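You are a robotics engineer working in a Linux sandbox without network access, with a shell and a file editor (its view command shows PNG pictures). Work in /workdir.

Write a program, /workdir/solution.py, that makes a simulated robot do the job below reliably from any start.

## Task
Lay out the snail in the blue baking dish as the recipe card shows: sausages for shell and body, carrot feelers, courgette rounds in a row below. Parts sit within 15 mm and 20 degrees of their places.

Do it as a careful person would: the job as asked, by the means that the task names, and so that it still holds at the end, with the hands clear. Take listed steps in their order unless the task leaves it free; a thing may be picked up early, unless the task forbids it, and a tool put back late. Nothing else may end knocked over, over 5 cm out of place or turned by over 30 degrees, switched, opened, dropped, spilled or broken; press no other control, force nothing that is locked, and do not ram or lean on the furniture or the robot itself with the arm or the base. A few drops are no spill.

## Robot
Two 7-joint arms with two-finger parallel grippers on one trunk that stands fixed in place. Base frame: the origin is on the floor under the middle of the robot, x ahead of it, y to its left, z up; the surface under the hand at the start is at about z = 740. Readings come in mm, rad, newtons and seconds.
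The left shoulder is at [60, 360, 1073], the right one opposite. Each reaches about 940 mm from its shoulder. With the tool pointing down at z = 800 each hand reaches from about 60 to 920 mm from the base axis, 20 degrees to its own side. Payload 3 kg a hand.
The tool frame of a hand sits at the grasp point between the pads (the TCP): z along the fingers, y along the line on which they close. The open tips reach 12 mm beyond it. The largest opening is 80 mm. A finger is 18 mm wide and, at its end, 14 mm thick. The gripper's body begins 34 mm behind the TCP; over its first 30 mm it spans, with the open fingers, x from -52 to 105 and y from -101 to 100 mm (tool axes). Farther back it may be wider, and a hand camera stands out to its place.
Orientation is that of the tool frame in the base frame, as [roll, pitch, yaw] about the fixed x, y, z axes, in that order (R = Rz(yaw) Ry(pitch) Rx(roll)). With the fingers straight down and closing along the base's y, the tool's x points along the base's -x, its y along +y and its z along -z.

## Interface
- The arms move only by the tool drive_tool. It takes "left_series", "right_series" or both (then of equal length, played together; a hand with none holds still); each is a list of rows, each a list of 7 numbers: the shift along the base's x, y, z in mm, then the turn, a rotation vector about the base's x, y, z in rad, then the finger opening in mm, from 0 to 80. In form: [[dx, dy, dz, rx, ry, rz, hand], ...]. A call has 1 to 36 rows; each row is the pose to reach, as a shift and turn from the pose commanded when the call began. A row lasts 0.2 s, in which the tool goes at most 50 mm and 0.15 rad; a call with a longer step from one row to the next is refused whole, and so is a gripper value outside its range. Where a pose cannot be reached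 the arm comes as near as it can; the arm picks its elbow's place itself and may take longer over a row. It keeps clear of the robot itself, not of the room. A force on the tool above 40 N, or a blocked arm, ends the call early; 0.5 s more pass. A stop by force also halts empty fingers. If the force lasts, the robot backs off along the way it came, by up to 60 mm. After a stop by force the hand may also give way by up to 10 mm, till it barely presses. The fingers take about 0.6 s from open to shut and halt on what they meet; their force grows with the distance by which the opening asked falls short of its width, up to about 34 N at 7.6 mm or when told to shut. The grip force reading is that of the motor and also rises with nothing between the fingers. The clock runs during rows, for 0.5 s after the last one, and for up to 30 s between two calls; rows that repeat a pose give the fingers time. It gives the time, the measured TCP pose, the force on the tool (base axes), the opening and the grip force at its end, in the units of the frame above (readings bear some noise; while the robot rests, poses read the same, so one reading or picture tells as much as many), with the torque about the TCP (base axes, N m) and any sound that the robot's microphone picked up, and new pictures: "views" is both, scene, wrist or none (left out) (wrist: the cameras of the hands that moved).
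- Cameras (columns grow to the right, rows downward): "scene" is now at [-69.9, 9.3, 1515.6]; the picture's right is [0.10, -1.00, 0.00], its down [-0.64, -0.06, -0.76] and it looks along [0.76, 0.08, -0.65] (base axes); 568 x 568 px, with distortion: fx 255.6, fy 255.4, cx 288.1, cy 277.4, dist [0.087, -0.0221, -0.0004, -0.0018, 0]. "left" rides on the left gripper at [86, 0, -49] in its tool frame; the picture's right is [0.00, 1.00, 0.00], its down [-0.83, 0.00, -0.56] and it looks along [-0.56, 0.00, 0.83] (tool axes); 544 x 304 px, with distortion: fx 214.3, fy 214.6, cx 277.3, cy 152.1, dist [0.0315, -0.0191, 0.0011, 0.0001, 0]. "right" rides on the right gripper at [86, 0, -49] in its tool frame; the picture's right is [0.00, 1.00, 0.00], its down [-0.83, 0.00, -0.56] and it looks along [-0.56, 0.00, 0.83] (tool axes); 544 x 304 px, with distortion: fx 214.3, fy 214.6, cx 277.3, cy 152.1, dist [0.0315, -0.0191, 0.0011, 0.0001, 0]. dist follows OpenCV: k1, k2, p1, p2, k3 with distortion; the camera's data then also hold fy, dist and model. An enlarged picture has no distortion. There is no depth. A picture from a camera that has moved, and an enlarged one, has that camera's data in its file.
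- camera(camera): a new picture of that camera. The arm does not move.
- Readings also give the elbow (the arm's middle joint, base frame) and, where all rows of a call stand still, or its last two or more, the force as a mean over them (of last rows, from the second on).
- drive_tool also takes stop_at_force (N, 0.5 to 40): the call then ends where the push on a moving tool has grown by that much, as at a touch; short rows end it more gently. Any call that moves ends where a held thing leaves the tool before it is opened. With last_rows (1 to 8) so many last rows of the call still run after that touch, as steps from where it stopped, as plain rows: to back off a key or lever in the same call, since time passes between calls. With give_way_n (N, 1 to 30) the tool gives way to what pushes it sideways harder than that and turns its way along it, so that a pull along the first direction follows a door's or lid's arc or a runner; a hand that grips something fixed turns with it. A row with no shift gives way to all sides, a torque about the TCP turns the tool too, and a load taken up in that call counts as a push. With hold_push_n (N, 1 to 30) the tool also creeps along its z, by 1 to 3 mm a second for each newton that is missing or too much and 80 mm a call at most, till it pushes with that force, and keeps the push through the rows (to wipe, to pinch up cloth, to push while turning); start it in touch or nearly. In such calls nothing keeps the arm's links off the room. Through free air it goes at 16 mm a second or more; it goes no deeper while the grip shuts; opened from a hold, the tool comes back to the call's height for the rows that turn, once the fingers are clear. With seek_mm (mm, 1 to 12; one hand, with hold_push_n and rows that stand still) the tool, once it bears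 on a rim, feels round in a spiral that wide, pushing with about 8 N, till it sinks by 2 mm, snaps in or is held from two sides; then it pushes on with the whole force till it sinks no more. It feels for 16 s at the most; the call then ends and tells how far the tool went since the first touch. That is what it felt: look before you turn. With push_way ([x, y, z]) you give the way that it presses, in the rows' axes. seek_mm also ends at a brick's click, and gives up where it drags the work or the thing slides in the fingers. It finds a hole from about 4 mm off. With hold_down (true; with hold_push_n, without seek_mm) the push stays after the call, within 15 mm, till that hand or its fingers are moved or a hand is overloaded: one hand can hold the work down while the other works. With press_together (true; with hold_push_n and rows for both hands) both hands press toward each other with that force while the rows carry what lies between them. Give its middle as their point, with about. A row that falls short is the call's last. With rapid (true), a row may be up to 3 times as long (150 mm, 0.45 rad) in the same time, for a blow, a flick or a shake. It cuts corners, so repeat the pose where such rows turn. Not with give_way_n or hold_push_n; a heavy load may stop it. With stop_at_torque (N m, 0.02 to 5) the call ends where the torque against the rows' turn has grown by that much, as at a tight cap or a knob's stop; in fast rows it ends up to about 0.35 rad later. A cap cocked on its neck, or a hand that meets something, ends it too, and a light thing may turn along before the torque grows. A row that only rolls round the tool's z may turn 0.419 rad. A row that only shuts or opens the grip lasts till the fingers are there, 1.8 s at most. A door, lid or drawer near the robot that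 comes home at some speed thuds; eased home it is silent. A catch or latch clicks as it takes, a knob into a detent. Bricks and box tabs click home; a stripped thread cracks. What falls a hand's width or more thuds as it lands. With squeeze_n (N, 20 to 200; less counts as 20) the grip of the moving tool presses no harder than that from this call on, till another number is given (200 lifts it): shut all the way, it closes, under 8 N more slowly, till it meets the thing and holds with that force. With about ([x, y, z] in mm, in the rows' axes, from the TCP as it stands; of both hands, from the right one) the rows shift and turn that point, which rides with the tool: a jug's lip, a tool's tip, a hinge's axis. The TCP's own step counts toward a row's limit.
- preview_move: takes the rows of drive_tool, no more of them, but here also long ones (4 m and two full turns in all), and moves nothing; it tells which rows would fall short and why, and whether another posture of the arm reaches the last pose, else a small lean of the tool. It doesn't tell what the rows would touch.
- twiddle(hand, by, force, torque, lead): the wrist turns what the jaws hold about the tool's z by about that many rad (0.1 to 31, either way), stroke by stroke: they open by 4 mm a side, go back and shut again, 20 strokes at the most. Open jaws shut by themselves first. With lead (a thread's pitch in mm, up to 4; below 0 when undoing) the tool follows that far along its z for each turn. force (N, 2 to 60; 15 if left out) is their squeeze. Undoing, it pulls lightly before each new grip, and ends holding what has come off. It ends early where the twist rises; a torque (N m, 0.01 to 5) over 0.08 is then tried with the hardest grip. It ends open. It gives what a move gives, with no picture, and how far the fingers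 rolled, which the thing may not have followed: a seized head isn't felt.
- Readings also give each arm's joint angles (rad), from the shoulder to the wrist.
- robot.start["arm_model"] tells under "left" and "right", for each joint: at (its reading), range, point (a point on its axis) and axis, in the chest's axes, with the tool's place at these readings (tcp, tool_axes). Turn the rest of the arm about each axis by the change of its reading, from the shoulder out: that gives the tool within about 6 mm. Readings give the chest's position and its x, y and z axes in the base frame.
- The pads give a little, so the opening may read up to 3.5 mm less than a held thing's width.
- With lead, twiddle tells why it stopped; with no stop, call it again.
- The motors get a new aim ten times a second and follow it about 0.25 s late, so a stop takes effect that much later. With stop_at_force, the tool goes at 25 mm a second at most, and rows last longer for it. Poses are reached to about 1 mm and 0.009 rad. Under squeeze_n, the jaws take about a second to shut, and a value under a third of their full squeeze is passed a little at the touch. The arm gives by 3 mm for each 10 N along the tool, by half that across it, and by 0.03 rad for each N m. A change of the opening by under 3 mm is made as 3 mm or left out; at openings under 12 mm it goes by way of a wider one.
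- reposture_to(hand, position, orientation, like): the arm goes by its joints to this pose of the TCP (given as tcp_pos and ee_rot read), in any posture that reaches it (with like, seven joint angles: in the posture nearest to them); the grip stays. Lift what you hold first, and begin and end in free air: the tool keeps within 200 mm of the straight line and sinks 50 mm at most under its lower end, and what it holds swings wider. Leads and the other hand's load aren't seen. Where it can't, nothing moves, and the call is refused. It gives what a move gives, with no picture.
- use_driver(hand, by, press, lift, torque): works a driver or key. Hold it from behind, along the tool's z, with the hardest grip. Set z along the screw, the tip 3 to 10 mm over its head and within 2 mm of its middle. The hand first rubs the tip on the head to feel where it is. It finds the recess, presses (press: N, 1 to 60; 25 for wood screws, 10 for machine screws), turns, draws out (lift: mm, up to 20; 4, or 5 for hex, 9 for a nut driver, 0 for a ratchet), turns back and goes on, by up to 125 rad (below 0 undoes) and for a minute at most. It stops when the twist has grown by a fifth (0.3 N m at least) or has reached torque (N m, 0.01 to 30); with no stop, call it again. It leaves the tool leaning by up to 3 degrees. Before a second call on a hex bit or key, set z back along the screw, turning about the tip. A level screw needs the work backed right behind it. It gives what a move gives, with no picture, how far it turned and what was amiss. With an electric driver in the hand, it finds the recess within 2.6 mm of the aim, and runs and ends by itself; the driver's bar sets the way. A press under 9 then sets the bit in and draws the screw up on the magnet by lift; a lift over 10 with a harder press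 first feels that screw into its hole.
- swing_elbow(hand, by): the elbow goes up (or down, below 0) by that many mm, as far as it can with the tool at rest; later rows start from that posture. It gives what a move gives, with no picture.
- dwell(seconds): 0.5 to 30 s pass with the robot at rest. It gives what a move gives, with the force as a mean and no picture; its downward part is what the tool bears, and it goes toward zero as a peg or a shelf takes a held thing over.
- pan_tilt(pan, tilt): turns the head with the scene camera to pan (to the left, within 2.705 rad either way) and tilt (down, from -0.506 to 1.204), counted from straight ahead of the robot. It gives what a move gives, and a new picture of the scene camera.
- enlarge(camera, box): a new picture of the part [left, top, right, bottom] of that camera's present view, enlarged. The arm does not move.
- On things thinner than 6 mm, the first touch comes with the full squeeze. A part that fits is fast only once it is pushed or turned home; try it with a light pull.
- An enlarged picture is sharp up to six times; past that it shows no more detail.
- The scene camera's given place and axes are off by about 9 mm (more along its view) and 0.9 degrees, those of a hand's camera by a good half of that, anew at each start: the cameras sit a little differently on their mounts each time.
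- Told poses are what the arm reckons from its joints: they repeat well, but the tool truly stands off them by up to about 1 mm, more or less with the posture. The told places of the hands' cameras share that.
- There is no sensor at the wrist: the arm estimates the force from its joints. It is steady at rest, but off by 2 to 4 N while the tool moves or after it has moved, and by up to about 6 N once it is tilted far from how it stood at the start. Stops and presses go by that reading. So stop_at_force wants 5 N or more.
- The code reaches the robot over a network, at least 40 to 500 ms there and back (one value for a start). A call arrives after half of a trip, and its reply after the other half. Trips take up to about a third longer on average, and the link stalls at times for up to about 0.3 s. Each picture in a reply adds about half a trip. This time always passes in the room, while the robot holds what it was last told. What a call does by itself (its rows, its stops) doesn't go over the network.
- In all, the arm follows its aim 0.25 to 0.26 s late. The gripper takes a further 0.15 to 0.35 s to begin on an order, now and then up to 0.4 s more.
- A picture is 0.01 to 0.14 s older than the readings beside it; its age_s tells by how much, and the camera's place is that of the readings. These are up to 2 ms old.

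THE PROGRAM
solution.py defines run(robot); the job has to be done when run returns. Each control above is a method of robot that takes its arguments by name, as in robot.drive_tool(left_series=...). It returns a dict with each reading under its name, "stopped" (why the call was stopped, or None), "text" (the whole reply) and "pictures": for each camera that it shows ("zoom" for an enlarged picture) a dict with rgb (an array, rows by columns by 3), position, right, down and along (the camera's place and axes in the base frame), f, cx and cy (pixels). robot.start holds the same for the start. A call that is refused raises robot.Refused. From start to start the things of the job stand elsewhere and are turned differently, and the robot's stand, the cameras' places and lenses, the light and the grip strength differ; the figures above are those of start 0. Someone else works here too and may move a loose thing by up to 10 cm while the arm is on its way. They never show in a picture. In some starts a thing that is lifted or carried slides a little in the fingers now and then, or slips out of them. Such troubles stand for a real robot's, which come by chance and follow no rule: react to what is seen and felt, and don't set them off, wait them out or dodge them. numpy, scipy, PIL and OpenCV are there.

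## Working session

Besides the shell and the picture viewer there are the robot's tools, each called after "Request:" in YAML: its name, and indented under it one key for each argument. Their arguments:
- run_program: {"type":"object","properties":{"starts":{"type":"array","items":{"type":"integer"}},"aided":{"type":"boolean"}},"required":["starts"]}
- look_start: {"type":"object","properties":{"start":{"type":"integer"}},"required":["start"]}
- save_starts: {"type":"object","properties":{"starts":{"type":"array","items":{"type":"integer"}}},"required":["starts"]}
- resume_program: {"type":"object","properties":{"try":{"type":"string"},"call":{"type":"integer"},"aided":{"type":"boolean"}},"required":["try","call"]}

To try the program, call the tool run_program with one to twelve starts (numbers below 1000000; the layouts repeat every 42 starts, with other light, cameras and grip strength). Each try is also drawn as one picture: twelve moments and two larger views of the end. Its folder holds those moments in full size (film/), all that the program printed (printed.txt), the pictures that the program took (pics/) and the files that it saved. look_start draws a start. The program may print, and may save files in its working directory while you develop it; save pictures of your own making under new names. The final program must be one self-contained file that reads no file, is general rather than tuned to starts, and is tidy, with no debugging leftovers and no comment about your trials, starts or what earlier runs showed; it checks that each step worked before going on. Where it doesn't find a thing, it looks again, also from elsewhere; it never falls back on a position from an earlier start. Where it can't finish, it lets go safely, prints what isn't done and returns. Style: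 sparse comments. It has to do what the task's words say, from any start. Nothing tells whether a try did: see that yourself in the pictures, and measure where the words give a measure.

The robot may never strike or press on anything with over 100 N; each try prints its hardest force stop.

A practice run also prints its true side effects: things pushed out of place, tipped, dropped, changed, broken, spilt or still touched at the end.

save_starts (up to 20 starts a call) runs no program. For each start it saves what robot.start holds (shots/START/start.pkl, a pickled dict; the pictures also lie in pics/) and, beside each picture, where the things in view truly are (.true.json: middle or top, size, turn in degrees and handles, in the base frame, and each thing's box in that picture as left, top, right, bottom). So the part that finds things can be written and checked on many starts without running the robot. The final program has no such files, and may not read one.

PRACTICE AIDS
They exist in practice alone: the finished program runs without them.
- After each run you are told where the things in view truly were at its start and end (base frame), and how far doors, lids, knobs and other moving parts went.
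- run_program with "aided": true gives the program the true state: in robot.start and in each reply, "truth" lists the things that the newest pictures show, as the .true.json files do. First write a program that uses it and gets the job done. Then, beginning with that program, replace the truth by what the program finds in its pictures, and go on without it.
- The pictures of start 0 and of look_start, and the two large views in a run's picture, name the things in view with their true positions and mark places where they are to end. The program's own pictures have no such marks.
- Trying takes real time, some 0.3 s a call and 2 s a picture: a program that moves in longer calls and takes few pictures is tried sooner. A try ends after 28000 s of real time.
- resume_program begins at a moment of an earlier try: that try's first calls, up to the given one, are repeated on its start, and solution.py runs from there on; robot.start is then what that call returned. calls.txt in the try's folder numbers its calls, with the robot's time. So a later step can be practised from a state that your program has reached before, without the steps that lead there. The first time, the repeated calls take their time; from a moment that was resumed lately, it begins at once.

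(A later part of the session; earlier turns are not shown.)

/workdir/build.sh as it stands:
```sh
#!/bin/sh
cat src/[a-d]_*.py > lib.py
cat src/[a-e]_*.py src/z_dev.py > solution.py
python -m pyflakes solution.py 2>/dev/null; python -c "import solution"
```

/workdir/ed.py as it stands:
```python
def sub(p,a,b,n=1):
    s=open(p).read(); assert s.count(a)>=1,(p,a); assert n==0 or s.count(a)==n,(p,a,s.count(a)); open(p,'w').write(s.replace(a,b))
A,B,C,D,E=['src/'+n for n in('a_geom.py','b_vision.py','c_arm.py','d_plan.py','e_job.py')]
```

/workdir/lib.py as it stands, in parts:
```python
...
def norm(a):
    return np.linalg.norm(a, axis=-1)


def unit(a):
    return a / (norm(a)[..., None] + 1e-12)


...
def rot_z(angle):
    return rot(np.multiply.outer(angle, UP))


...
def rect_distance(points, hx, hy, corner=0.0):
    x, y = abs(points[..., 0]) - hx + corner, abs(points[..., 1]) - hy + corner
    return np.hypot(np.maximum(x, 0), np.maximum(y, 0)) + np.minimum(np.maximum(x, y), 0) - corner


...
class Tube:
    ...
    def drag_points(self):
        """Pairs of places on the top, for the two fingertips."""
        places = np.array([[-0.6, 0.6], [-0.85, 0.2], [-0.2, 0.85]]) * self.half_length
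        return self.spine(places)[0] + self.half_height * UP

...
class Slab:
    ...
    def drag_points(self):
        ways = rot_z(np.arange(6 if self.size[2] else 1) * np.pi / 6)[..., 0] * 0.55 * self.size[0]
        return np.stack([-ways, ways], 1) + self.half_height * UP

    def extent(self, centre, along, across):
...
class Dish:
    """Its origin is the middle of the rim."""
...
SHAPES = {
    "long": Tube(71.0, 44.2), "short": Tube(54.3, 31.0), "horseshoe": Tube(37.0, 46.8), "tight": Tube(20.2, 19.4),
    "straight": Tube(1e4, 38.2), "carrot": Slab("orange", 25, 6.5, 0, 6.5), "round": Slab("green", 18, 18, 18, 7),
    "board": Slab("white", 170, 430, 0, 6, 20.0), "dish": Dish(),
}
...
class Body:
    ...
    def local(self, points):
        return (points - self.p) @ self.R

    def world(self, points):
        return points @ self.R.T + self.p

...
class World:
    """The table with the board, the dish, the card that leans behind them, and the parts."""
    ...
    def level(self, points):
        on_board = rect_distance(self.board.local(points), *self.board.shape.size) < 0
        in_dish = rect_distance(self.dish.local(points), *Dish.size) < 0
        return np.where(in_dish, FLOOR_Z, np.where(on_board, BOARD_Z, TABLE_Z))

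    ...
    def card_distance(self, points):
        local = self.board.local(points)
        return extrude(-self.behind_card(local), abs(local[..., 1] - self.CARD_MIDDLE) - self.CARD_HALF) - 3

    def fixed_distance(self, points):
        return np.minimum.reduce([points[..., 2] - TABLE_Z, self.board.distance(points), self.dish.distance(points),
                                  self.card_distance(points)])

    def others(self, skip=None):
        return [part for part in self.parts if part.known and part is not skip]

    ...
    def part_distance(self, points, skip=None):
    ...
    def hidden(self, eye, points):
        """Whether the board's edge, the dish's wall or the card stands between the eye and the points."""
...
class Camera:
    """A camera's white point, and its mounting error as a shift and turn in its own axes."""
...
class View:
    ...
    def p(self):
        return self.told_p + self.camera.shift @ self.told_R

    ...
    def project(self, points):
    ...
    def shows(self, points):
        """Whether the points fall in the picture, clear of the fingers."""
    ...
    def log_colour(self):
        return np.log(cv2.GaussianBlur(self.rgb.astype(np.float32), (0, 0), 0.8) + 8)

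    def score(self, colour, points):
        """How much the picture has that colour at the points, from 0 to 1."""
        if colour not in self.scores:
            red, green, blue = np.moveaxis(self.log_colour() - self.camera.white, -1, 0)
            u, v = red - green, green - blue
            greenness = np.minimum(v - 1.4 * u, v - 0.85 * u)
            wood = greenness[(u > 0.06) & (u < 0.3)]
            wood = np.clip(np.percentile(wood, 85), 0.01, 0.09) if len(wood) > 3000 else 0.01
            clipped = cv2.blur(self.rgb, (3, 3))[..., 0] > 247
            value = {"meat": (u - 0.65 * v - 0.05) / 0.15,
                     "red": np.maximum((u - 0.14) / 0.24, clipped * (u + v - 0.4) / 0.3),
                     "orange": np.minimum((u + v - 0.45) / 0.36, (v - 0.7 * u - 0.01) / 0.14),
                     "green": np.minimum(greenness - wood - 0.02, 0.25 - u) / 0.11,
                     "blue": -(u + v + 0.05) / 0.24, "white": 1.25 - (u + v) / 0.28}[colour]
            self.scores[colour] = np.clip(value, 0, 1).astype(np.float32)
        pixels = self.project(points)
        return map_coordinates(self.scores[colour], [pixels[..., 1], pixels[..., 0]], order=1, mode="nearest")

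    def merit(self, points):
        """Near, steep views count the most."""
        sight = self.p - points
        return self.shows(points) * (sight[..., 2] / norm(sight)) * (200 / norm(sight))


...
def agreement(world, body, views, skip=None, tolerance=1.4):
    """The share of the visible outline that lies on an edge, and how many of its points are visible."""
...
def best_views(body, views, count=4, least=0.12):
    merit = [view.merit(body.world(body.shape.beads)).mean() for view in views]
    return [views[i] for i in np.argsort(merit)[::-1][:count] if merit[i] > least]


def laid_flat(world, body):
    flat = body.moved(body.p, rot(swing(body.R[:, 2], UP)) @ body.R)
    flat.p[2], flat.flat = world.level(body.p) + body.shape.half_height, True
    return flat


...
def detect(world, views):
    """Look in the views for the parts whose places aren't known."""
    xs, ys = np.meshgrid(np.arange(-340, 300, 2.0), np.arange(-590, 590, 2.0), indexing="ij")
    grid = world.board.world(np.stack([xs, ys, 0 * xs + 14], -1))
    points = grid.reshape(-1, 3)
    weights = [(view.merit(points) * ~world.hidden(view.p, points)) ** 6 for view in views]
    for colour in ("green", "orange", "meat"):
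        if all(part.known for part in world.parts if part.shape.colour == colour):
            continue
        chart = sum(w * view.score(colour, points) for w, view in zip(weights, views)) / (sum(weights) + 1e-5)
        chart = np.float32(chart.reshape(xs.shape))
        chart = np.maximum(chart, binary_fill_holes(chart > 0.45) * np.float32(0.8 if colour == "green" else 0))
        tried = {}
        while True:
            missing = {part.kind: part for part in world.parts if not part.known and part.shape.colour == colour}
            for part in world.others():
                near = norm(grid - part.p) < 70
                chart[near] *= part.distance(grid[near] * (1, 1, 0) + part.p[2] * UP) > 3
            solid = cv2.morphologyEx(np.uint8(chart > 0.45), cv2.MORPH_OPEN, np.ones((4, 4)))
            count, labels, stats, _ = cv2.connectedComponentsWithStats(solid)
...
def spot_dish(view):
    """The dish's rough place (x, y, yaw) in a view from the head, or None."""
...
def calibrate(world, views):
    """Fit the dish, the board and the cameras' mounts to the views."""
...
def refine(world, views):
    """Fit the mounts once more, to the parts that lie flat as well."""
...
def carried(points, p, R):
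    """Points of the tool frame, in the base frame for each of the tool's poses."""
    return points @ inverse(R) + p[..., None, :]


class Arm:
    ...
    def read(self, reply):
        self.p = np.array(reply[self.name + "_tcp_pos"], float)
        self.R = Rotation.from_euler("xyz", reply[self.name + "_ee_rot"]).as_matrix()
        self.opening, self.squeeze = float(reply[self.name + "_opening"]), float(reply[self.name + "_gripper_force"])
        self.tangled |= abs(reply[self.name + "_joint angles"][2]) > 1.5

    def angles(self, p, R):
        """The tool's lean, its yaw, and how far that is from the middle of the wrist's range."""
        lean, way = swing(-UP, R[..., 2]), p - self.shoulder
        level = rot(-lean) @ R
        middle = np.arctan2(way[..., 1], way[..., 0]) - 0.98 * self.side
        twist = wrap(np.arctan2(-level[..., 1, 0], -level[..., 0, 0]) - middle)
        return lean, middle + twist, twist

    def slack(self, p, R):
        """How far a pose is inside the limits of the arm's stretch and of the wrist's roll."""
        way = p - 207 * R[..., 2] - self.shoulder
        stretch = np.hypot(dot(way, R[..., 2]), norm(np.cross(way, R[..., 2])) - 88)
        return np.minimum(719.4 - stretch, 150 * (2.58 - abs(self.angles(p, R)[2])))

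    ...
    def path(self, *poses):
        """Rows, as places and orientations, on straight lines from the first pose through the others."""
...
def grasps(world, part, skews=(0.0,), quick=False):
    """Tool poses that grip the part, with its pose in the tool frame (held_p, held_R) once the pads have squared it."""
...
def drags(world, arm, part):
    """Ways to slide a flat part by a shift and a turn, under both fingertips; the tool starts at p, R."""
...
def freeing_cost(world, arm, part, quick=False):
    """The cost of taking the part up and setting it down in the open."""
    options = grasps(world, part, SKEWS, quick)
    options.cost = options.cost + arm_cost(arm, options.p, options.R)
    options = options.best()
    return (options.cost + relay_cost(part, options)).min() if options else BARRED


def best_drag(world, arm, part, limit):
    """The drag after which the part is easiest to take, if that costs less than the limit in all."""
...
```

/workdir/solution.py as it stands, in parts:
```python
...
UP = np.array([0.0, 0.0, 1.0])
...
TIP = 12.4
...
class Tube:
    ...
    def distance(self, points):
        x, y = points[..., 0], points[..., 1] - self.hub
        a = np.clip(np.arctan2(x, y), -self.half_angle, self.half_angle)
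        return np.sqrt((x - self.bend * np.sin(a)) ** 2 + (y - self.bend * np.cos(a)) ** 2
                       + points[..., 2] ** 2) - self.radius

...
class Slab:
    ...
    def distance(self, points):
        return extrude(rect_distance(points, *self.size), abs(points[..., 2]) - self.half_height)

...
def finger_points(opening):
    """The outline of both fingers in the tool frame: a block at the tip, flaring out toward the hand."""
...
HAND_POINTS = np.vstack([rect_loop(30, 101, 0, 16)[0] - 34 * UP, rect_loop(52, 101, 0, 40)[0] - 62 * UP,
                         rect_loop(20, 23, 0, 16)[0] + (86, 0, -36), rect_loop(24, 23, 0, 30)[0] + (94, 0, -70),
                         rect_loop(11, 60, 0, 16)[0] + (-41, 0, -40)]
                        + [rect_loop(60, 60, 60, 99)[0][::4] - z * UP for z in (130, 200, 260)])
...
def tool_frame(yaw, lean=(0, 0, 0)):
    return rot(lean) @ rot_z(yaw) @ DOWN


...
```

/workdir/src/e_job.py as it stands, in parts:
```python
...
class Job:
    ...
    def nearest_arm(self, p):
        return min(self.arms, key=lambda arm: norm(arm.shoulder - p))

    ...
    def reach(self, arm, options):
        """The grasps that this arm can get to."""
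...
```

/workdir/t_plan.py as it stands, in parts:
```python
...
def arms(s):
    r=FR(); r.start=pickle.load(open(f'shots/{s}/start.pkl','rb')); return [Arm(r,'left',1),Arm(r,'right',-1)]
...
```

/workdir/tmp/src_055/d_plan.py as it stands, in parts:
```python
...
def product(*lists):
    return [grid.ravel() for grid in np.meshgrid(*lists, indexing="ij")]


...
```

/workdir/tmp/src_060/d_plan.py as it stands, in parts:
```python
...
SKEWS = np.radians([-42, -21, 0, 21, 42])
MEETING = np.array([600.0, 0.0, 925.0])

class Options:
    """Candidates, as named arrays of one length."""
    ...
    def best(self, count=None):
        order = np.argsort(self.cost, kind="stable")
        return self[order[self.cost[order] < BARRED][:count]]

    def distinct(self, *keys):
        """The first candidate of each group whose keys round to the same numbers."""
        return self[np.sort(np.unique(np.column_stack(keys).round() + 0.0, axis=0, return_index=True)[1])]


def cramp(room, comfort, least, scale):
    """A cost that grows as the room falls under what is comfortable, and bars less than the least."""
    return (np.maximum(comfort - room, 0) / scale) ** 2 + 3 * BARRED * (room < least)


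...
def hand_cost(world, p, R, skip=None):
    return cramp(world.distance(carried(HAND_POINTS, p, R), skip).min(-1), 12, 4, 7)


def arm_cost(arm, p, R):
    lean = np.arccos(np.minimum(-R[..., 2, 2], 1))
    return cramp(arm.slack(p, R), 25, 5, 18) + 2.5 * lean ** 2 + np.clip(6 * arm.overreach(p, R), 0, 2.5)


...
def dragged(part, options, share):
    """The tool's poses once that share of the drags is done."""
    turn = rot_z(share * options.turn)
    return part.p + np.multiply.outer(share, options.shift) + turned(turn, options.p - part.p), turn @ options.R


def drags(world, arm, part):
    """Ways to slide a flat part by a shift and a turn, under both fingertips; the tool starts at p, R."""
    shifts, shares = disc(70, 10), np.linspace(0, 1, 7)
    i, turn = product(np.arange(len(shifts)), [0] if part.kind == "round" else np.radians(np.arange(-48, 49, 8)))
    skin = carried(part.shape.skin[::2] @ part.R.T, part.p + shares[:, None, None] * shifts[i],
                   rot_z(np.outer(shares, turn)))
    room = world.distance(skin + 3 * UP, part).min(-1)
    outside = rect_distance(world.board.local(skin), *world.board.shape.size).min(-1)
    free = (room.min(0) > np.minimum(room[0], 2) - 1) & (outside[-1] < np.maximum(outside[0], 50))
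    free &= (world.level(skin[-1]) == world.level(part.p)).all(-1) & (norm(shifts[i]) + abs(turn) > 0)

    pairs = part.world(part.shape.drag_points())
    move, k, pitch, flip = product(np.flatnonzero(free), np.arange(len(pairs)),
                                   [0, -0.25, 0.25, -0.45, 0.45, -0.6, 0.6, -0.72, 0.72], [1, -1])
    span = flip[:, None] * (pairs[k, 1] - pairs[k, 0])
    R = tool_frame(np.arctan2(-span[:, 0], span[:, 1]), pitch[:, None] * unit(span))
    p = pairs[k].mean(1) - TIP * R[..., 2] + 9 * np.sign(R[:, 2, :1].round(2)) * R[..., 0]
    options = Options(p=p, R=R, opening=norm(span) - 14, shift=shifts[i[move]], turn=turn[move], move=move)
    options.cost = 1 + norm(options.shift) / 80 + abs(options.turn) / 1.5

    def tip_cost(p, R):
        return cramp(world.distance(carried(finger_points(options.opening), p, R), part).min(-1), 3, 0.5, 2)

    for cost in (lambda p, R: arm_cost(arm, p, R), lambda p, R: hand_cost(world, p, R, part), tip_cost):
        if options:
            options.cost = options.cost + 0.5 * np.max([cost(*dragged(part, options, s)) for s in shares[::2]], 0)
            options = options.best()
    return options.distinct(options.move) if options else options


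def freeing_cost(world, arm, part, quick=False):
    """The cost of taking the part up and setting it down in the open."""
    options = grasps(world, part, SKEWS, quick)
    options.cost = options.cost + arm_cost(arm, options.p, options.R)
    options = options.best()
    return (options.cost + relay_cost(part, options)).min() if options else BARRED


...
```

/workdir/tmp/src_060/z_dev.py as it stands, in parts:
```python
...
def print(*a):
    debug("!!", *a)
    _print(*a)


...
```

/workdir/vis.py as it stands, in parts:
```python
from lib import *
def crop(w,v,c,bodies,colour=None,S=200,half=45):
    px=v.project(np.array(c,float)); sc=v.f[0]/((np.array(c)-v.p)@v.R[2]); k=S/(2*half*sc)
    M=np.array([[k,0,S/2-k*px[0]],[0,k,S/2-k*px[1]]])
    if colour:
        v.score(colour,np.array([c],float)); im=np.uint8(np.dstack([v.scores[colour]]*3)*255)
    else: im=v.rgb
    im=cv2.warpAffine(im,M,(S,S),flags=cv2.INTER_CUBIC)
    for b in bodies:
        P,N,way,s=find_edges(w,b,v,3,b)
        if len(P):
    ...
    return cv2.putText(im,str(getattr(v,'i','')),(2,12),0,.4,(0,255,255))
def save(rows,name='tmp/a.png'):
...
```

View /workdir/tmp/b.png

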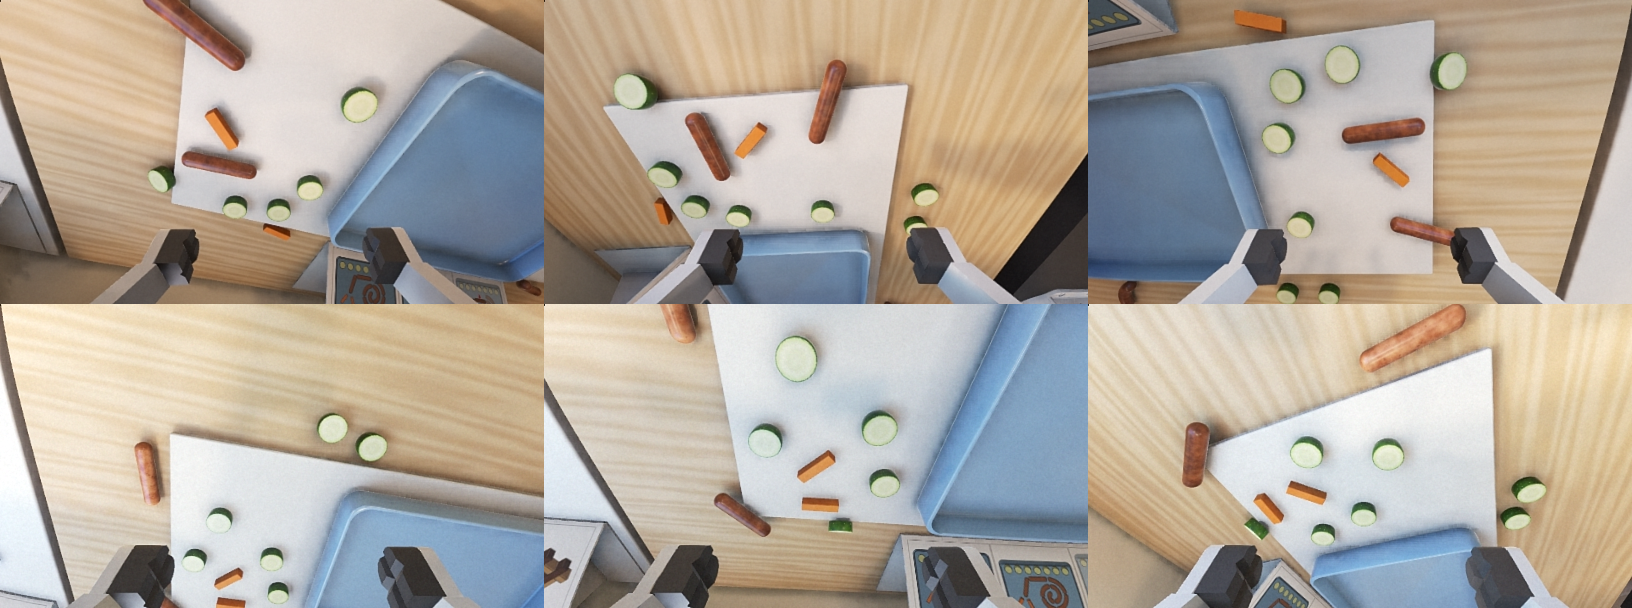

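```bash
cd /workdir; export OMP_NUM_THREADS=1; cat > pv.py <<'E'
"""Survey views from a run's saved pictures (works for final builds)."""
import glob,json,os,numpy as np,solution as S
from PIL import Image
np.set_printoptions(suppress=True,precision=2,linewidth=200)
C=np.array([[0,1,0],[-.829,0,-.559],[-.559,0,.829]])
def pic(f):
    j=json.load(open(f[:-3]+'json')); j['rgb']=np.array(Image.open(f).convert('RGB')); return j
def view(f,cams,opening=80):
    j=pic(f); name=os.path.basename(f)[4:-4]
    R=np.array([j['right'],j['down'],j['along']]).T@C; u,_,vt=np.linalg.svd(R); R=u@vt
    v=S.View(j,cams[name],(np.array(j['position'])-R@[86,0,-49],R,opening)); v.i=int(os.path.basename(f)[:3]); return v
def load(run):
    fs=[f for f in sorted(glob.glob(f'runs/{run}/pics/*.png')) if not os.path.basename(f).startswith('000')]
    cams={'left':S.Camera(),'right':S.Camera()}
    place=S.spot_dish(S.View(pic([f for f in fs if 'scene' in f][0]),S.Camera()))
    wr=[f for f in fs if 'scene' not in f]
    views=[view(f,cams) for f in wr[:14]]
    w=S.World(*place); S.calibrate(w,views)
    return w,views,cams,wr
E
cat > t_41.py <<'E'
import pv,solution as S,numpy as np,cv2,sys
w,views,cams,wr=pv.load('061_start41')
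S.detect(w,views); S.refine(w,views)
print([p.kind for p in w.parts if not p.known],[c.white for c in cams.values()])
b=S.Body('straight',(617,-439,749),S.rot_z(np.radians(6)))
import vis
vs=S.best_views(b,views,6)
print([(v.i,S.agreement(w,b,[v])) for v in vs])
vis.save([[vis.crop(w,v,b.p,[],S=260,half=60) for v in vs],[vis.crop(w,v,b.p,[b],'meat',S=260,half=60) for v in vs]],'tmp/b.png')
for v in vs:
    c=v.log_colour()-v.camera.white
    for name,pts in (('saus',b.world(b.shape.beads)+6*S.UP),('wood',b.world(b.shape.beads)+(0,-30,-9))):
        px=np.int32(v.project(pts[v.shows(pts)])); 
        if len(px): x=c[px[:,1],px[:,0]]; print(v.i,name,'u',np.median(x[:,0]-x[:,1]).round(2),'v',np.median(x[:,1]-x[:,2]).round(2),'L',np.median(x[:,1]).round(2),np.median(v.rgb[px[:,1],px[:,0]],0))
E
python t_41.py
```

```text
['straight'] [array([-0.03,  0.  ,  0.01], dtype=float32), array([-0.01,  0.  ,  0.  ], dtype=float32)]
[(26, (np.float64(0.8582196921934827), 40)), (23, (np.float64(0.8449991117893109), 44)), (18, (np.float64(0.6553935179281164), 33)), (27, (np.float64(0.8189432981619397), 17)), (24, (np.float64(0.6108725462010309), 13))]
26 saus u 0.3 v 0.27 L 5.15 [217. 163. 121.]
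26 wood u 0.09 v 0.15 L 5.39 [228.5 211.  181.5]
23 saus u 0.27 v 0.13 L 5.17 [221. 170. 148.]
23 wood u 0.08 v 0.11 L 5.41 [231. 215. 194.]
18 saus u 0.29 v 0.24 L 5.14 [221. 165. 131.]
18 wood u 0.32 v 0.26 L 5.06 [213. 154. 116.]
27 saus u 0.35 v 0.32 L 4.99 [200. 141. 101.]
27 wood u 0.11 v 0.18 L 5.29 [211.  191.  159.5]
24 saus u 0.36 v 0.28 L 5.01 [209. 147. 110.]
24 wood u 0.09 v 0.13 L 5.37 [224. 207. 180.]
```

View /workdir/tmp/b.png

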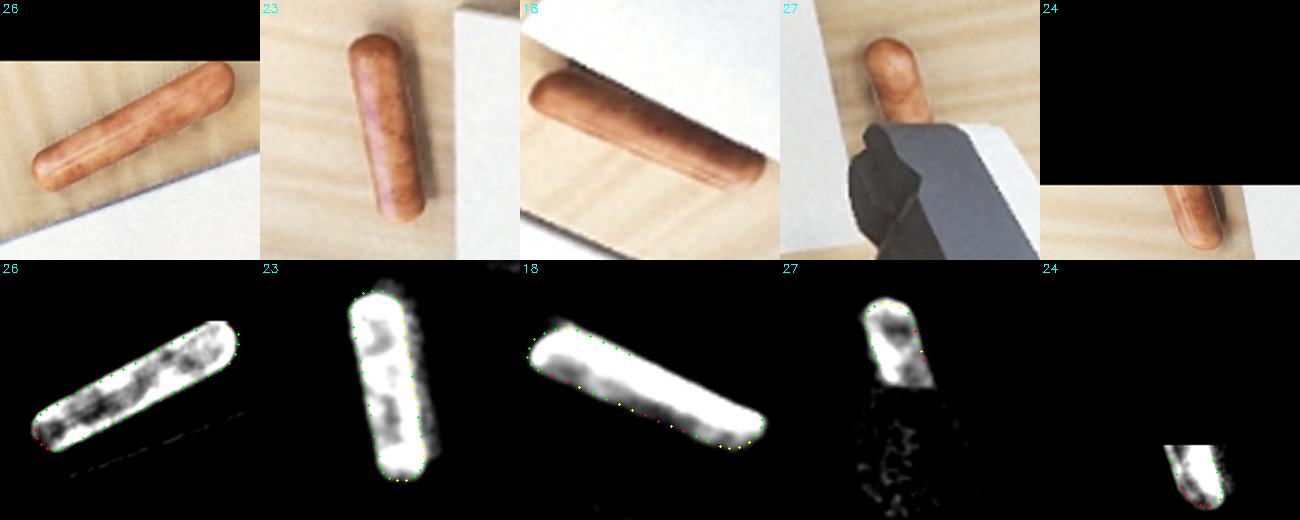

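```bash
cd /workdir; export OMP_NUM_THREADS=1; cat >> t_41.py <<'E'
xs, ys = np.meshgrid(np.arange(-340, 300, 2.0), np.arange(-590, 590, 2.0), indexing="ij")
grid = w.board.world(np.stack([xs, ys, 0 * xs + 14], -1)); points = grid.reshape(-1, 3)
weights = [(view.merit(points) * ~w.hidden(view.p, points)) ** 6 for view in views]
chart=np.float32((sum(k * view.score('meat', points) for k, view in zip(weights, views)) / (sum(weights) + 1e-5)).reshape(xs.shape))
solid = cv2.morphologyEx(np.uint8(chart > 0.45), cv2.MORPH_OPEN, np.ones((4, 4)))
cv2.imwrite('tmp/b.png',cv2.resize(np.uint8(255*np.vstack([chart[::-1,::-1],solid[::-1,::-1]])),None,fx=1.5,fy=1.5))
E
python t_41.py >/dev/null; cat > t_37.py <<'E'
import pv,solution as S,numpy as np,cv2,sys,pickle
w,views,cams,wr=pv.load('061_start37')
S.detect(w,views); S.refine(w,views)
part=min((p for p in w.parts if p.kind=='carrot'),key=lambda p:-p.p[0])
print(part.p,np.degrees(part.yaw),part.flat,part.tilt,w.board.p,w.board.local(part.p))
for p in w.parts: p.views=[]
w.parts=[part]
class R: start=pickle.load(open('runs/060_start191/log.pkl','rb'))[0][2]
job=S.Job(R()); job.world=w
pickle.dump((w,R.start),open('tmp/w37.pkl','wb'))
g=S.grasps(w,part,S.SKEWS); print('grasps',len(g))
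for arm in job.arms: print(arm.name,len(job.reach(arm,g)) if g else 0, S.freeing_cost(w,arm,part), len(S.drags(w,arm,part)))
E
python t_37.py
```

```text
[859.17 -80.45 746.5 ] 75.47526291421491 True 2.205170480452295e-07 [670.48 169.46 746.  ] [ 188.68 -249.91    0.5 ]
grasps 6
left 0 1000.0 0
right 0 1000.0 0
```

View /workdir/tmp/b.png

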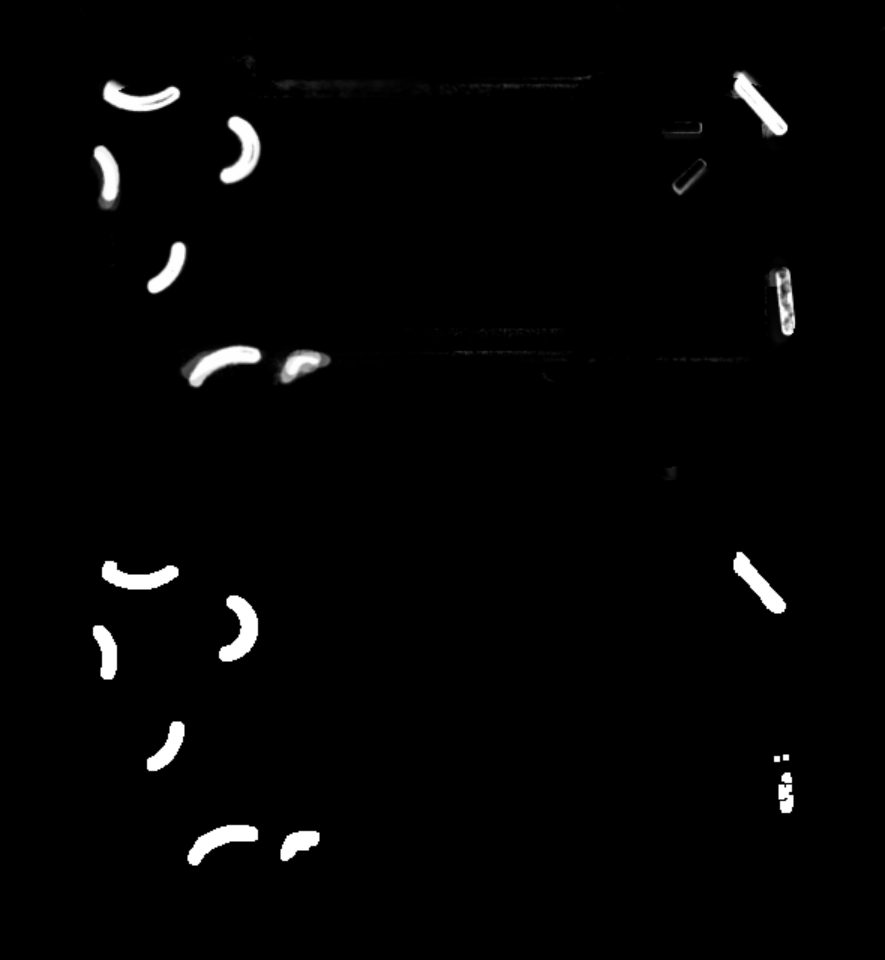

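```bash
cd /workdir; export OMP_NUM_THREADS=1; cat > t_37b.py <<'E'
import pickle,numpy as np,solution as S
np.set_printoptions(suppress=True,precision=2,linewidth=200)
w,start=pickle.load(open('tmp/w37.pkl','rb')); part=w.parts[0]; part.shape=S.SHAPES['carrot']
class R: start=start
job=S.Job(R()); job.world=w; arm=job.arms[1]
g=S.grasps(w,part,S.SKEWS)
for k in range(len(g)):
    o=g[k]; hover=S.carried(S.HAND_POINTS,o.p-50*o.R[:,2],o.R)
    print(o.p,'z',o.R[:,2],'x',o.R[:,0],'w',round(o.width),'cost',round(o.cost,1),'slack',arm.slack(o.p,o.R).round(),'twist',arm.angles(o.p,o.R)[2].round(2),'card',w.card_distance(hover).min().round())
d=S.drags(w,arm,part); print(len(d))
if len(d):
    import time;t=time.time()
    b=S.best_drag(w,arm,part,1000); print(vars(b) if b else None,time.time()-t)
E
python t_37b.py; cat > t_col.py <<'E'
import pv,glob,numpy as np,solution as S,pickle,sys,os
out=[]
runs=[os.path.basename(d) for r in ('061','060','055','048','047','046') for d in sorted(glob.glob(f'runs/{r}_start*'))][int(sys.argv[1])::2]
rng=np.random.default_rng(0)
for run in runs:
    w,views,cams,wr=pv.load(run); S.detect(w,views)
    if run=='061_start41':
        b=[p for p in w.parts if not p.known][0:1]
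        for p in b: p.p=np.array([617.,-439,749]); p.R=S.rot_z(.105); p.known=True
    g=w.board.world(np.c_[rng.uniform(-300,190,1500),rng.uniform(-560,560,1500),np.zeros(1500)]); g[:,2]=w.level(g)
    g=g[(w.part_distance(g)>15)&(S.rect_distance(w.dish.local(g),*S.Dish.size)>25)&(abs(S.rect_distance(w.board.local(g),170,430))>6)]
    for v in views:
        c=v.log_colour(); cw=c-v.camera.white
        sets=[('wood',g[g[:,2]==740]),('board',g[g[:,2]==752])]+[(p.shape.colour,p.world(p.shape.beads if p.shape.colour=='meat' else np.outer(np.linspace(-15,15,9),(1,0,0)))+5*S.UP) for p in w.others() if p.shape.colour!='green']
        for name,pts in sets:
            pts=pts[(v.merit(pts)>0.4)&~w.hidden(v.p,pts+S.UP)]
            if len(pts)<5: continue
            px=np.int32(v.project(pts)+.5); x=cw[px[:,1],px[:,0]]; L=c[px[:,1],px[:,0],0]
            out.append((run,name,L,x[:,0]-x[:,1],x[:,1]-x[:,2]))
pickle.dump(out,open(f'tmp/col{sys.argv[1]}.pkl','wb'))
E
python t_col.py 0 & python t_col.py 1; wait; python - <<'E'
import pickle,numpy as np
np.set_printoptions(suppress=True,precision=2,linewidth=200)
o=pickle.load(open('tmp/col0.pkl','rb'))+pickle.load(open('tmp/col1.pkl','rb'))
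for name in ('meat','wood','board','orange'):
    L,u,v=(np.concatenate([x[k] for x in o if x[1]==name]) for k in (2,3,4)); m=u-.65*v; red=np.exp(L)-8
    for a,b in ((0,60),(60,100),(100,140),(140,170),(170,200),(200,225),(225,256)):
        s=(red>=a)&(red<b)
        if s.sum()>20: print(name,a,b,s.sum(),np.percentile(m[s],[1,5,50,95,99]))
E
```

```text
[855.16 -91.35 760.97] z [-0.17  0.12 -0.98] x [-0.58 -0.81 -0.  ] w 15 cost 6.4 slack -65.0 twist -0.36 card 23.0
[851.98 -95.96 761.41] z [-0.17  0.12 -0.98] x [-0.58 -0.81 -0.  ] w 15 cost 6.6 slack -60.0 twist -0.35 card 29.0
[858.34 -86.74 760.53] z [-0.17  0.12 -0.98] x [-0.58 -0.81 -0.  ] w 15 cost 7.0 slack -69.0 twist -0.36 card 18.0
[849.89 -90.67 762.55] z [-0.11  0.17 -0.98] x [-0.83 -0.55 -0.  ] w 15 cost 10.3 slack -46.0 twist -0.72 card 26.0
[848.47 -91.59 762.44] z [-0.01  0.24 -0.97] x [-0.84 -0.53 -0.12] w 15 cost 11.2 slack -22.0 twist -0.74 card 40.0
[851.29 -89.72 762.44] z [-0.22  0.1  -0.97] x [-0.81 -0.57  0.12] w 15 cost 12.0 slack -72.0 twist -0.71 card 13.0
0
meat 0 60 666 [0.15 0.2  0.27 0.32 0.35]
meat 60 100 10224 [0.15 0.19 0.27 0.34 0.37]
meat 100 140 6005 [0.13 0.16 0.26 0.35 0.38]
meat 140 170 1104 [0.14 0.16 0.26 0.35 0.38]
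meat 170 200 159 [0.13 0.14 0.23 0.34 0.37]
meat 200 225 53 [0.1  0.12 0.18 0.26 0.29]
wood 0 60 48 [-0.03 -0.02  0.03  0.26  0.29]
wood 60 100 2509 [-0.03 -0.02  0.02  0.17  0.29]
wood 100 140 18644 [-0.02 -0.01  0.02  0.05  0.07]
wood 140 170 19407 [-0.02 -0.01  0.01  0.04  0.05]
wood 170 200 13152 [-0.03 -0.02  0.01  0.04  0.05]
wood 200 225 4910 [-0.04 -0.03  0.    0.02  0.03]
wood 225 256 1460 [-0.04 -0.03 -0.    0.02  0.03]
board 60 100 648 [-0.05 -0.04 -0.01  0.02  0.04]
board 100 140 8590 [-0.04 -0.03 -0.    0.02  0.04]
board 140 170 13962 [-0.04 -0.02  0.    0.02  0.03]
board 170 200 15276 [-0.03 -0.02 -0.    0.01  0.02]
board 200 225 6862 [-0.02 -0.01  0.    0.01  0.02]
board 225 256 2229 [-0.02 -0.01  0.    0.01  0.02]
orange 140 170 233 [0.02 0.03 0.1  0.16 0.17]
orange 170 200 1114 [-0.05  0.    0.1   0.16  0.19]
orange 200 225 744 [-0.09 -0.06  0.05  0.16  0.18]
orange 225 256 219 [-0.09 -0.07  0.03  0.09  0.17]
```

```bash
cd /workdir; export OMP_NUM_THREADS=1; grep -h "drag " runs/0[2-6]*/debug.txt | awk '{print $3}' | sort | uniq -c; python - <<'E'
from ed import *
sub(B,'''            clipped = cv2.blur(self.rgb, (3, 3))[..., 0] > 247
            value = {"meat": (u - 0.65 * v - 0.05) / 0.15,
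                     "red": np.maximum((u - 0.14) / 0.24, clipped * (u + v - 0.4) / 0.3),
''','''            light = cv2.blur(self.rgb, (3, 3))[..., 0]
            fading = np.interp(light, (150, 230), (1, 0.6))
            value = {"meat": ((u - 0.65 * v) / fading - 0.05) / 0.15,
                     "red": np.maximum((u - 0.14) / 0.24, (light > 247) * (u + v - 0.4) / 0.3),
''')
sub(B,'''    """Look in the views for the parts whose places aren't known."""''','''    """Look in the views for the parts whose places aren't known: by their plain colours, then by fainter ones."""''')
sub(B,'''    for colour in ("green", "orange", "meat"):
''','''    for gain, colour in ((gain, colour) for gain in (1, 2.5) for colour in ("green", "orange", "meat")):
''')
sub(B,'''        chart = np.float32(chart.reshape(xs.shape))
''','''        chart = np.float32(np.minimum(gain * chart, 1).reshape(xs.shape))
''')
sub(A,'''        ways = rot_z(np.arange(6 if self.size[2] else 1) * np.pi / 6)[..., 0] * 0.55 * self.size[0]
''','''        ways = rot_z(np.arange(6) * np.pi / 6)[..., 0] * np.maximum(0.55 * np.array(self.size), 8)
''')
E
./build.sh; python t_41.py | head -2; python t_37b.py | tail -2; cat t_dg.py | head -30
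```

```text
      5 carrot
     15 long
      3 short
      3 straight
[] [array([-0.03,  0.  ,  0.01], dtype=float32), array([-0.01,  0.  ,  0.  ], dtype=float32)]
[(26, (np.float64(0.8801960413182421), 1)), (23, (np.float64(0.0), 0)), (18, (np.float64(0.9654693673847803), 2)), (27, (np.float64(0.0), 0)), (24, (np.float64(0.0), 0))]
[851.29 -89.72 762.44] z [-0.22  0.1  -0.97] x [-0.81 -0.57  0.12] w 15 cost 12.0 slack -72.0 twist -0.71 card 13.0
0
import sys,pickle,numpy as np,re
np.set_printoptions(suppress=True,precision=1,linewidth=220)
for d in sys.argv[1:]:
    L=pickle.load(open(f'runs/{d}/log.pkl','rb')); txt=open(f'runs/{d}/debug.txt').read()
    kinds=[(int(a),b) for a,b in re.findall(r'\[(\d+)\]   turn over (\w+)',txt)]
    both=lambda r: r.get('left_gripper_force',0)>8 and r.get('right_gripper_force',0)>8 and min(r['left_opening'],r['right_opening'])>5
    for i in range(1,len(L)-1):
        r,q=L[i][2],L[i-1][2]
        if both(r) and not both(q):
            j=i
            while both(L[j+1][2]): j+=1
            e=L[j][2]; n=L[j+1][2]
            f=lambda r,a,k='_ft_force': np.array(r[a+k])-np.array(q[a+k])
            F=lambda r: np.linalg.norm(f(r,'left')-f(r,'right'))/2
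            D=lambda r: np.linalg.norm(f(r,'left','_tcp_pos')-f(r,'right','_tcp_pos'))
            print(d,i,[k for a,k in kinds if a<i][-1],f"F {F(r):.1f} -> {F(e):.1f}  shift {D(r):.1f} -> {D(e):.1f} snap {np.linalg.norm(f(e,'left','_tcp_pos')-f(e,'right','_tcp_pos')-f(n,'left','_tcp_pos')+f(n,'right','_tcp_pos')):.1f} openings",q['left_opening'],q['right_opening'],'|',e['left_opening'],e['right_opening'],'|',n['left_opening'],n['right_opening'])
```

```bash
cd /workdir; export OMP_NUM_THREADS=1; cat > t_37c.py <<'E'
import pickle,numpy as np,solution as S
from solution import *
np.set_printoptions(suppress=True,precision=2,linewidth=200)
w,start=pickle.load(open('tmp/w37.pkl','rb')); part=w.parts[0]; part.shape=S.SHAPES['carrot']
class R: start=start
job=S.Job(R()); job.world=w; arm=job.arms[1]
import builtins
for yaw in np.radians([0,15,30,45,60]):
  for pitch in (.2,.25,.35,.45,.6):
    row=[]
    for flip in (1,-1):
        span=flip*np.array([-np.sin(yaw),np.cos(yaw),0])
        R=tool_frame(np.arctan2(-span[0],span[1]),-pitch*flip*span)
        p=part.p+6.5*UP-TIP*R[:,2]+9*np.sign(R[2,0].round(2))*R[:,0]
        P=carried(HAND_POINTS,p,R)
        row.append(f"slack {arm.slack(p,R):.0f} tw {arm.angles(p,R)[2]:.1f} card {w.card_distance(P).min():.0f} dish {w.dish.distance(P).min():.0f} board {w.board.distance(P).min():.0f} tip {w.distance(carried(finger_points(2),p,R),part).min():.1f}")
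    builtins.print(round(np.degrees(yaw)),pitch,' || '.join(row))
E
python t_37c.py
```

```text
0 0.2 slack -18 tw -1.3 card -14 dish 21 board 29 tip 13.0 || slack -18 tw 1.8 card -5 dish 4 board 42 tip 13.0
0 0.25 slack -10 tw -1.3 card -12 dish 19 board 24 tip 13.0 || slack -10 tw 1.8 card -0 dish 1 board 41 tip 13.0
0 0.35 slack 5 tw -1.3 card -5 dish 15 board 13 tip 13.0 || slack 5 tw 1.8 card 9 dish -3 board 35 tip 13.0
0 0.45 slack 18 tw -1.3 card 3 dish 9 board 2 tip 13.0 || slack 18 tw 1.8 card 15 dish -3 board 29 tip 13.0
0 0.6 slack 33 tw -1.3 card 15 dish 3 board -6 tip 13.0 || slack 33 tw 1.8 card 23 dish -3 board 20 tip 13.0
15 0.2 slack -16 tw -1.1 card -4 dish 2 board 29 tip 13.0 || slack -16 tw 2.1 card -4 dish 2 board 42 tip 13.0
15 0.25 slack -8 tw -1.1 card 0 dish 1 board 24 tip 13.0 || slack -8 tw 2.1 card -3 dish 1 board 41 tip 13.0
15 0.35 slack 8 tw -1.1 card 8 dish -3 board 13 tip 13.0 || slack 8 tw 2.1 card 0 dish -3 board 35 tip 13.0
15 0.45 slack 21 tw -1.1 card 15 dish -2 board 2 tip 13.0 || slack 21 tw 2.1 card 2 dish -2 board 29 tip 13.0
15 0.6 slack 36 tw -1.1 card 27 dish -2 board -6 tip 13.0 || slack 36 tw 2.1 card 6 dish -2 board 20 tip 13.0
30 0.2 slack -17 tw -0.8 card 4 dish 2 board 29 tip 11.2 || slack -17 tw 2.3 card -28 dish 2 board 42 tip 11.2
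30 0.25 slack -8 tw -0.8 card 8 dish 1 board 24 tip 11.2 || slack -8 tw 2.3 card -25 dish 1 board 41 tip 11.2
30 0.35 slack 7 tw -0.8 card 15 dish 1 board 13 tip 11.2 || slack 7 tw 2.3 card -20 dish 1 board 35 tip 11.2
30 0.45 slack 20 tw -0.8 card 23 dish 3 board 2 tip 10.9 || slack 20 tw 2.3 card -15 dish 3 board 29 tip 10.9
30 0.6 slack 36 tw -0.8 card 34 dish 1 board -6 tip 10.1 || slack 35 tw 2.3 card -1 dish 1 board 20 tip 10.1
45 0.2 slack -19 tw -0.5 card 8 dish 5 board 29 tip 8.1 || slack -19 tw 2.6 card -31 dish 5 board 42 tip 8.1
45 0.25 slack -11 tw -0.5 card 12 dish 4 board 24 tip 8.1 || slack -11 tw 2.6 card -27 dish 4 board 41 tip 8.1
45 0.35 slack 3 tw -0.5 card 19 dish 3 board 13 tip 8.1 || slack -4 tw 2.6 card -19 dish 3 board 35 tip 8.1
45 0.45 slack 15 tw -0.5 card 27 dish 4 board 2 tip 8.1 || slack -4 tw 2.6 card -10 dish 4 board 29 tip 8.1
45 0.6 slack 30 tw -0.5 card 39 dish 4 board -6 tip 8.1 || slack -5 tw 2.6 card 4 dish 4 board 20 tip 8.1
60 0.2 slack -23 tw -0.3 card 9 dish 11 board 29 tip 5.8 || slack -43 tw 2.9 card -32 dish 11 board 42 tip 5.8
60 0.25 slack -17 tw -0.3 card 12 dish 12 board 24 tip 5.8 || slack -43 tw 2.9 card -29 dish 12 board 41 tip 5.8
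60 0.35 slack -5 tw -0.3 card 20 dish 13 board 13 tip 5.8 || slack -43 tw 2.9 card -22 dish 13 board 35 tip 5.8
60 0.45 slack 6 tw -0.3 card 27 dish 14 board 2 tip 5.8 || slack -44 tw 2.9 card -14 dish 14 board 29 tip 5.8
60 0.6 slack 19 tw -0.3 card 39 dish 18 board -6 tip 5.8 || slack -44 tw 2.9 card -1 dish 18 board 20 tip 5.8
```

```bash
cd /workdir; export OMP_NUM_THREADS=1; python - <<'E'
from ed import *
s=open('src/d_plan.py').read()
a=s.index("    pairs = part.world(part.shape.drag_points())"); b=s.index("def freeing_cost")
s=s[:a]+'''    pairs = part.world(part.shape.drag_points())
    k, pitch, flip = product(np.arange(len(pairs)), np.outer((1, -1), (0, 0.25, 0.35, 0.45, 0.6, 0.72)).flat[1:], [1, -1])
    span, middle = flip[:, None] * (pairs[k, 1] - pairs[k, 0]), pairs[k].mean(1)
    R = tool_frame(np.arctan2(-span[:, 0], span[:, 1]), pitch[:, None] * unit(span))
    p = middle - TIP * R[..., 2] + 9 * np.sign(R[:, 2, :1].round(2)) * R[..., 0]
    options = Options(p=p, R=R, opening=norm(span) - 14, unsure=norm(middle - part.p) / 40 + 10 / norm(span))

    def tip_cost(p, R):
        return cramp(world.distance(carried(finger_points(options.opening), p, R), part).min(-1), 3, 0.5, 2)

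    costs = (lambda p, R: arm_cost(arm, p, R), lambda p, R: hand_cost(world, p, R, part), tip_cost)
    options.cost = options.unsure + 0.5 * sum(cost(p, R) for cost in costs)
    options = options.best(24)
    move, k = product(np.flatnonzero(free), np.arange(len(options)))
    options = options[k]
    options.move, options.shift, options.turn = move, shifts[i[move]], turn[move]
    options.cost = 0.5 + norm(options.shift) / 80 + options.unsure * (1 + 1.5 * abs(options.turn))
    for cost in costs:
        if options:
            options.cost = options.cost + 0.5 * np.max([cost(*dragged(part, options, s)) for s in shares[::2]], 0)
            options = options.best()
    return options.distinct(options.move) if options else options


'''+s[b:]
s=s.replace('''product(np.arange(len(pairs)), np.outer((1, -1), (0, 0.25, 0.35, 0.45, 0.6, 0.72)).flat[1:], [1, -1])''','''product(np.arange(len(pairs)), DRAG_PITCHES, [1, -1])''')
s=s.replace('''MEETING = ''','''DRAG_PITCHES = [0, -0.25, 0.25, -0.35, 0.35, -0.45, 0.45, -0.6, 0.6, -0.72, 0.72]
MEETING = ''',1)
open('src/d_plan.py','w').write(s)
sub(A,'''        return np.stack([-ways, ways], 1) + self.half_height * UP
''','''        middles = np.outer([0] if self.size[2] else [0, -9, 9, -17, 17], (1, 0, 0)) + self.half_height * UP
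        pairs = (middles[:, None, None] + np.stack([-ways, ways], 1)).reshape(-1, 2, 3)
        return pairs[abs(pairs[..., 0]).max(1) < self.size[0]]
''')
E
./build.sh; python t_37b.py | tail -2
cat > t_cov.py <<'E'
import pickle,numpy as np,solution as S,sys,time
np.set_printoptions(suppress=True,precision=0,linewidth=200)
start=pickle.load(open('tmp/w37.pkl','rb'))[1]
class R: start=start
rng=np.random.default_rng(int(sys.argv[1])); N=int(sys.argv[2]); bad=0; n=0; dr=0
while n<N:
    w=S.World(rng.choice([670,720]),rng.choice([-30,20,70,120,170]),0); job=S.Job(R()); job.world=w
    kind=rng.choice(['carrot','round','straight','long','short','tight','horseshoe']); side=-1 if kind in('carrot','round','straight') else 1
    where=rng.choice(3,p=[.5,.25,.25]); e=rng.uniform(5,40)
    loc=[(170+e,side*rng.uniform(220,430)),(rng.uniform(-170,170),side*(430+e)),(-170-e,side*rng.uniform(100,430))][where]
    part=S.laid_flat(w,S.Body(str(kind),w.board.world(np.array([*loc,0.])),S.rot_z(rng.uniform(0,6.28)))); part.known=True
    if w.fixed_distance(part.world(part.shape.skin)+1*S.UP).min()<0.5: continue
    n+=1; w.parts=[part]; arm=job.nearest_arm(part.p); t=time.time()
    now=S.freeing_cost(w,arm,part)
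    if now<1000: continue
    d=S.best_drag(w,arm,part,now); dr+=1
    if not d: bad+=1; print(kind,w.dish.p[:2],np.array(loc),round(np.degrees(part.yaw)),'drags',len(S.drags(w,arm,part)),'reach',round(np.linalg.norm((part.p-arm.shoulder)[:2])),round(time.time()-t),flush=True)
print(n,dr,bad)
E
timeout 500 python t_cov.py 1 200 > tmp/c0.txt & timeout 500 python t_cov.py 2 200 > tmp/c1.txt; wait; cat tmp/c0.txt tmp/c1.txt
```

```text
       [ 0.07, -1.  ,  0.02],
       [ 0.34, -0.  , -0.94]]), 'opening': np.float64(11.123445225525899), 'unsure': np.float64(0.6755796226436802), 'cost': np.float64(2.8749451609162566), 'move': np.int64(1254), 'shift': array([ 10., -70.,   0.]), 'turn': np.float64(0.0)} 1.3180580139160156
long [720. 120.] [201. 333.] 109 drags 192 reach 866 13
straight [670. 120.] [ 193. -224.] 103 drags 0 reach 843 1
round [720. -30.] [ 209. -270.] -126 drags 0 reach 871 0
long [670. -30.] [192. 232.] 70 drags 0 reach 817 1
round [720.  20.] [ 199. -223.] -70 drags 0 reach 874 0
tight [720.  20.] [204. 261.] 163 drags 0 reach 867 1
long [720. 170.] [167. 440.] -18 drags 0 reach 864 1
round [670. 170.] [ 199. -233.] 168 drags 0 reach 862 0
carrot [720.  20.] [ 209. -230.] 140 drags 0 reach 882 1
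round [720. 170.] [ 208. -257.] 57 drags 0 reach 910 0
round [720.  70.] [ 199. -234.] 17 drags 0 reach 881 0
round [670.  20.] [ 206. -230.] 85 drags 0 reach 830 0
200 25 12
round [720. 170.] [ 207. -270.] 73 drags 0 reach 905 0
tight [720. 170.] [204. 423.] -164 drags 0 reach 895 1
round [720.  70.] [ 197. -261.] -81 drags 0 reach 873 0
round [670. 120.] [ 207. -252.] -72 drags 0 reach 848 0
round [720. -30.] [ 205. -258.] 115 drags 0 reach 868 0
carrot [720. 170.] [ 206. -244.] 118 drags 0 reach 912 1
carrot [670. 120.] [ 190. -233.] 85 drags 0 reach 838 1
tight [720. 170.] [200. 397.] -176 drags 0 reach 885 1
round [670.  70.] [ 204. -226.] 70 drags 0 reach 839 0
round [720. 120.] [ 189. -233.] 137 drags 0 reach 884 0
round [670. -30.] [ 209. -223.] 119 drags 0 reach 826 0
carrot [720.  70.] [ 208. -243.] -21 drags 0 reach 888 1
round [720.  70.] [ 206. -242.] -5 drags 0 reach 886 0
200 22 13
```

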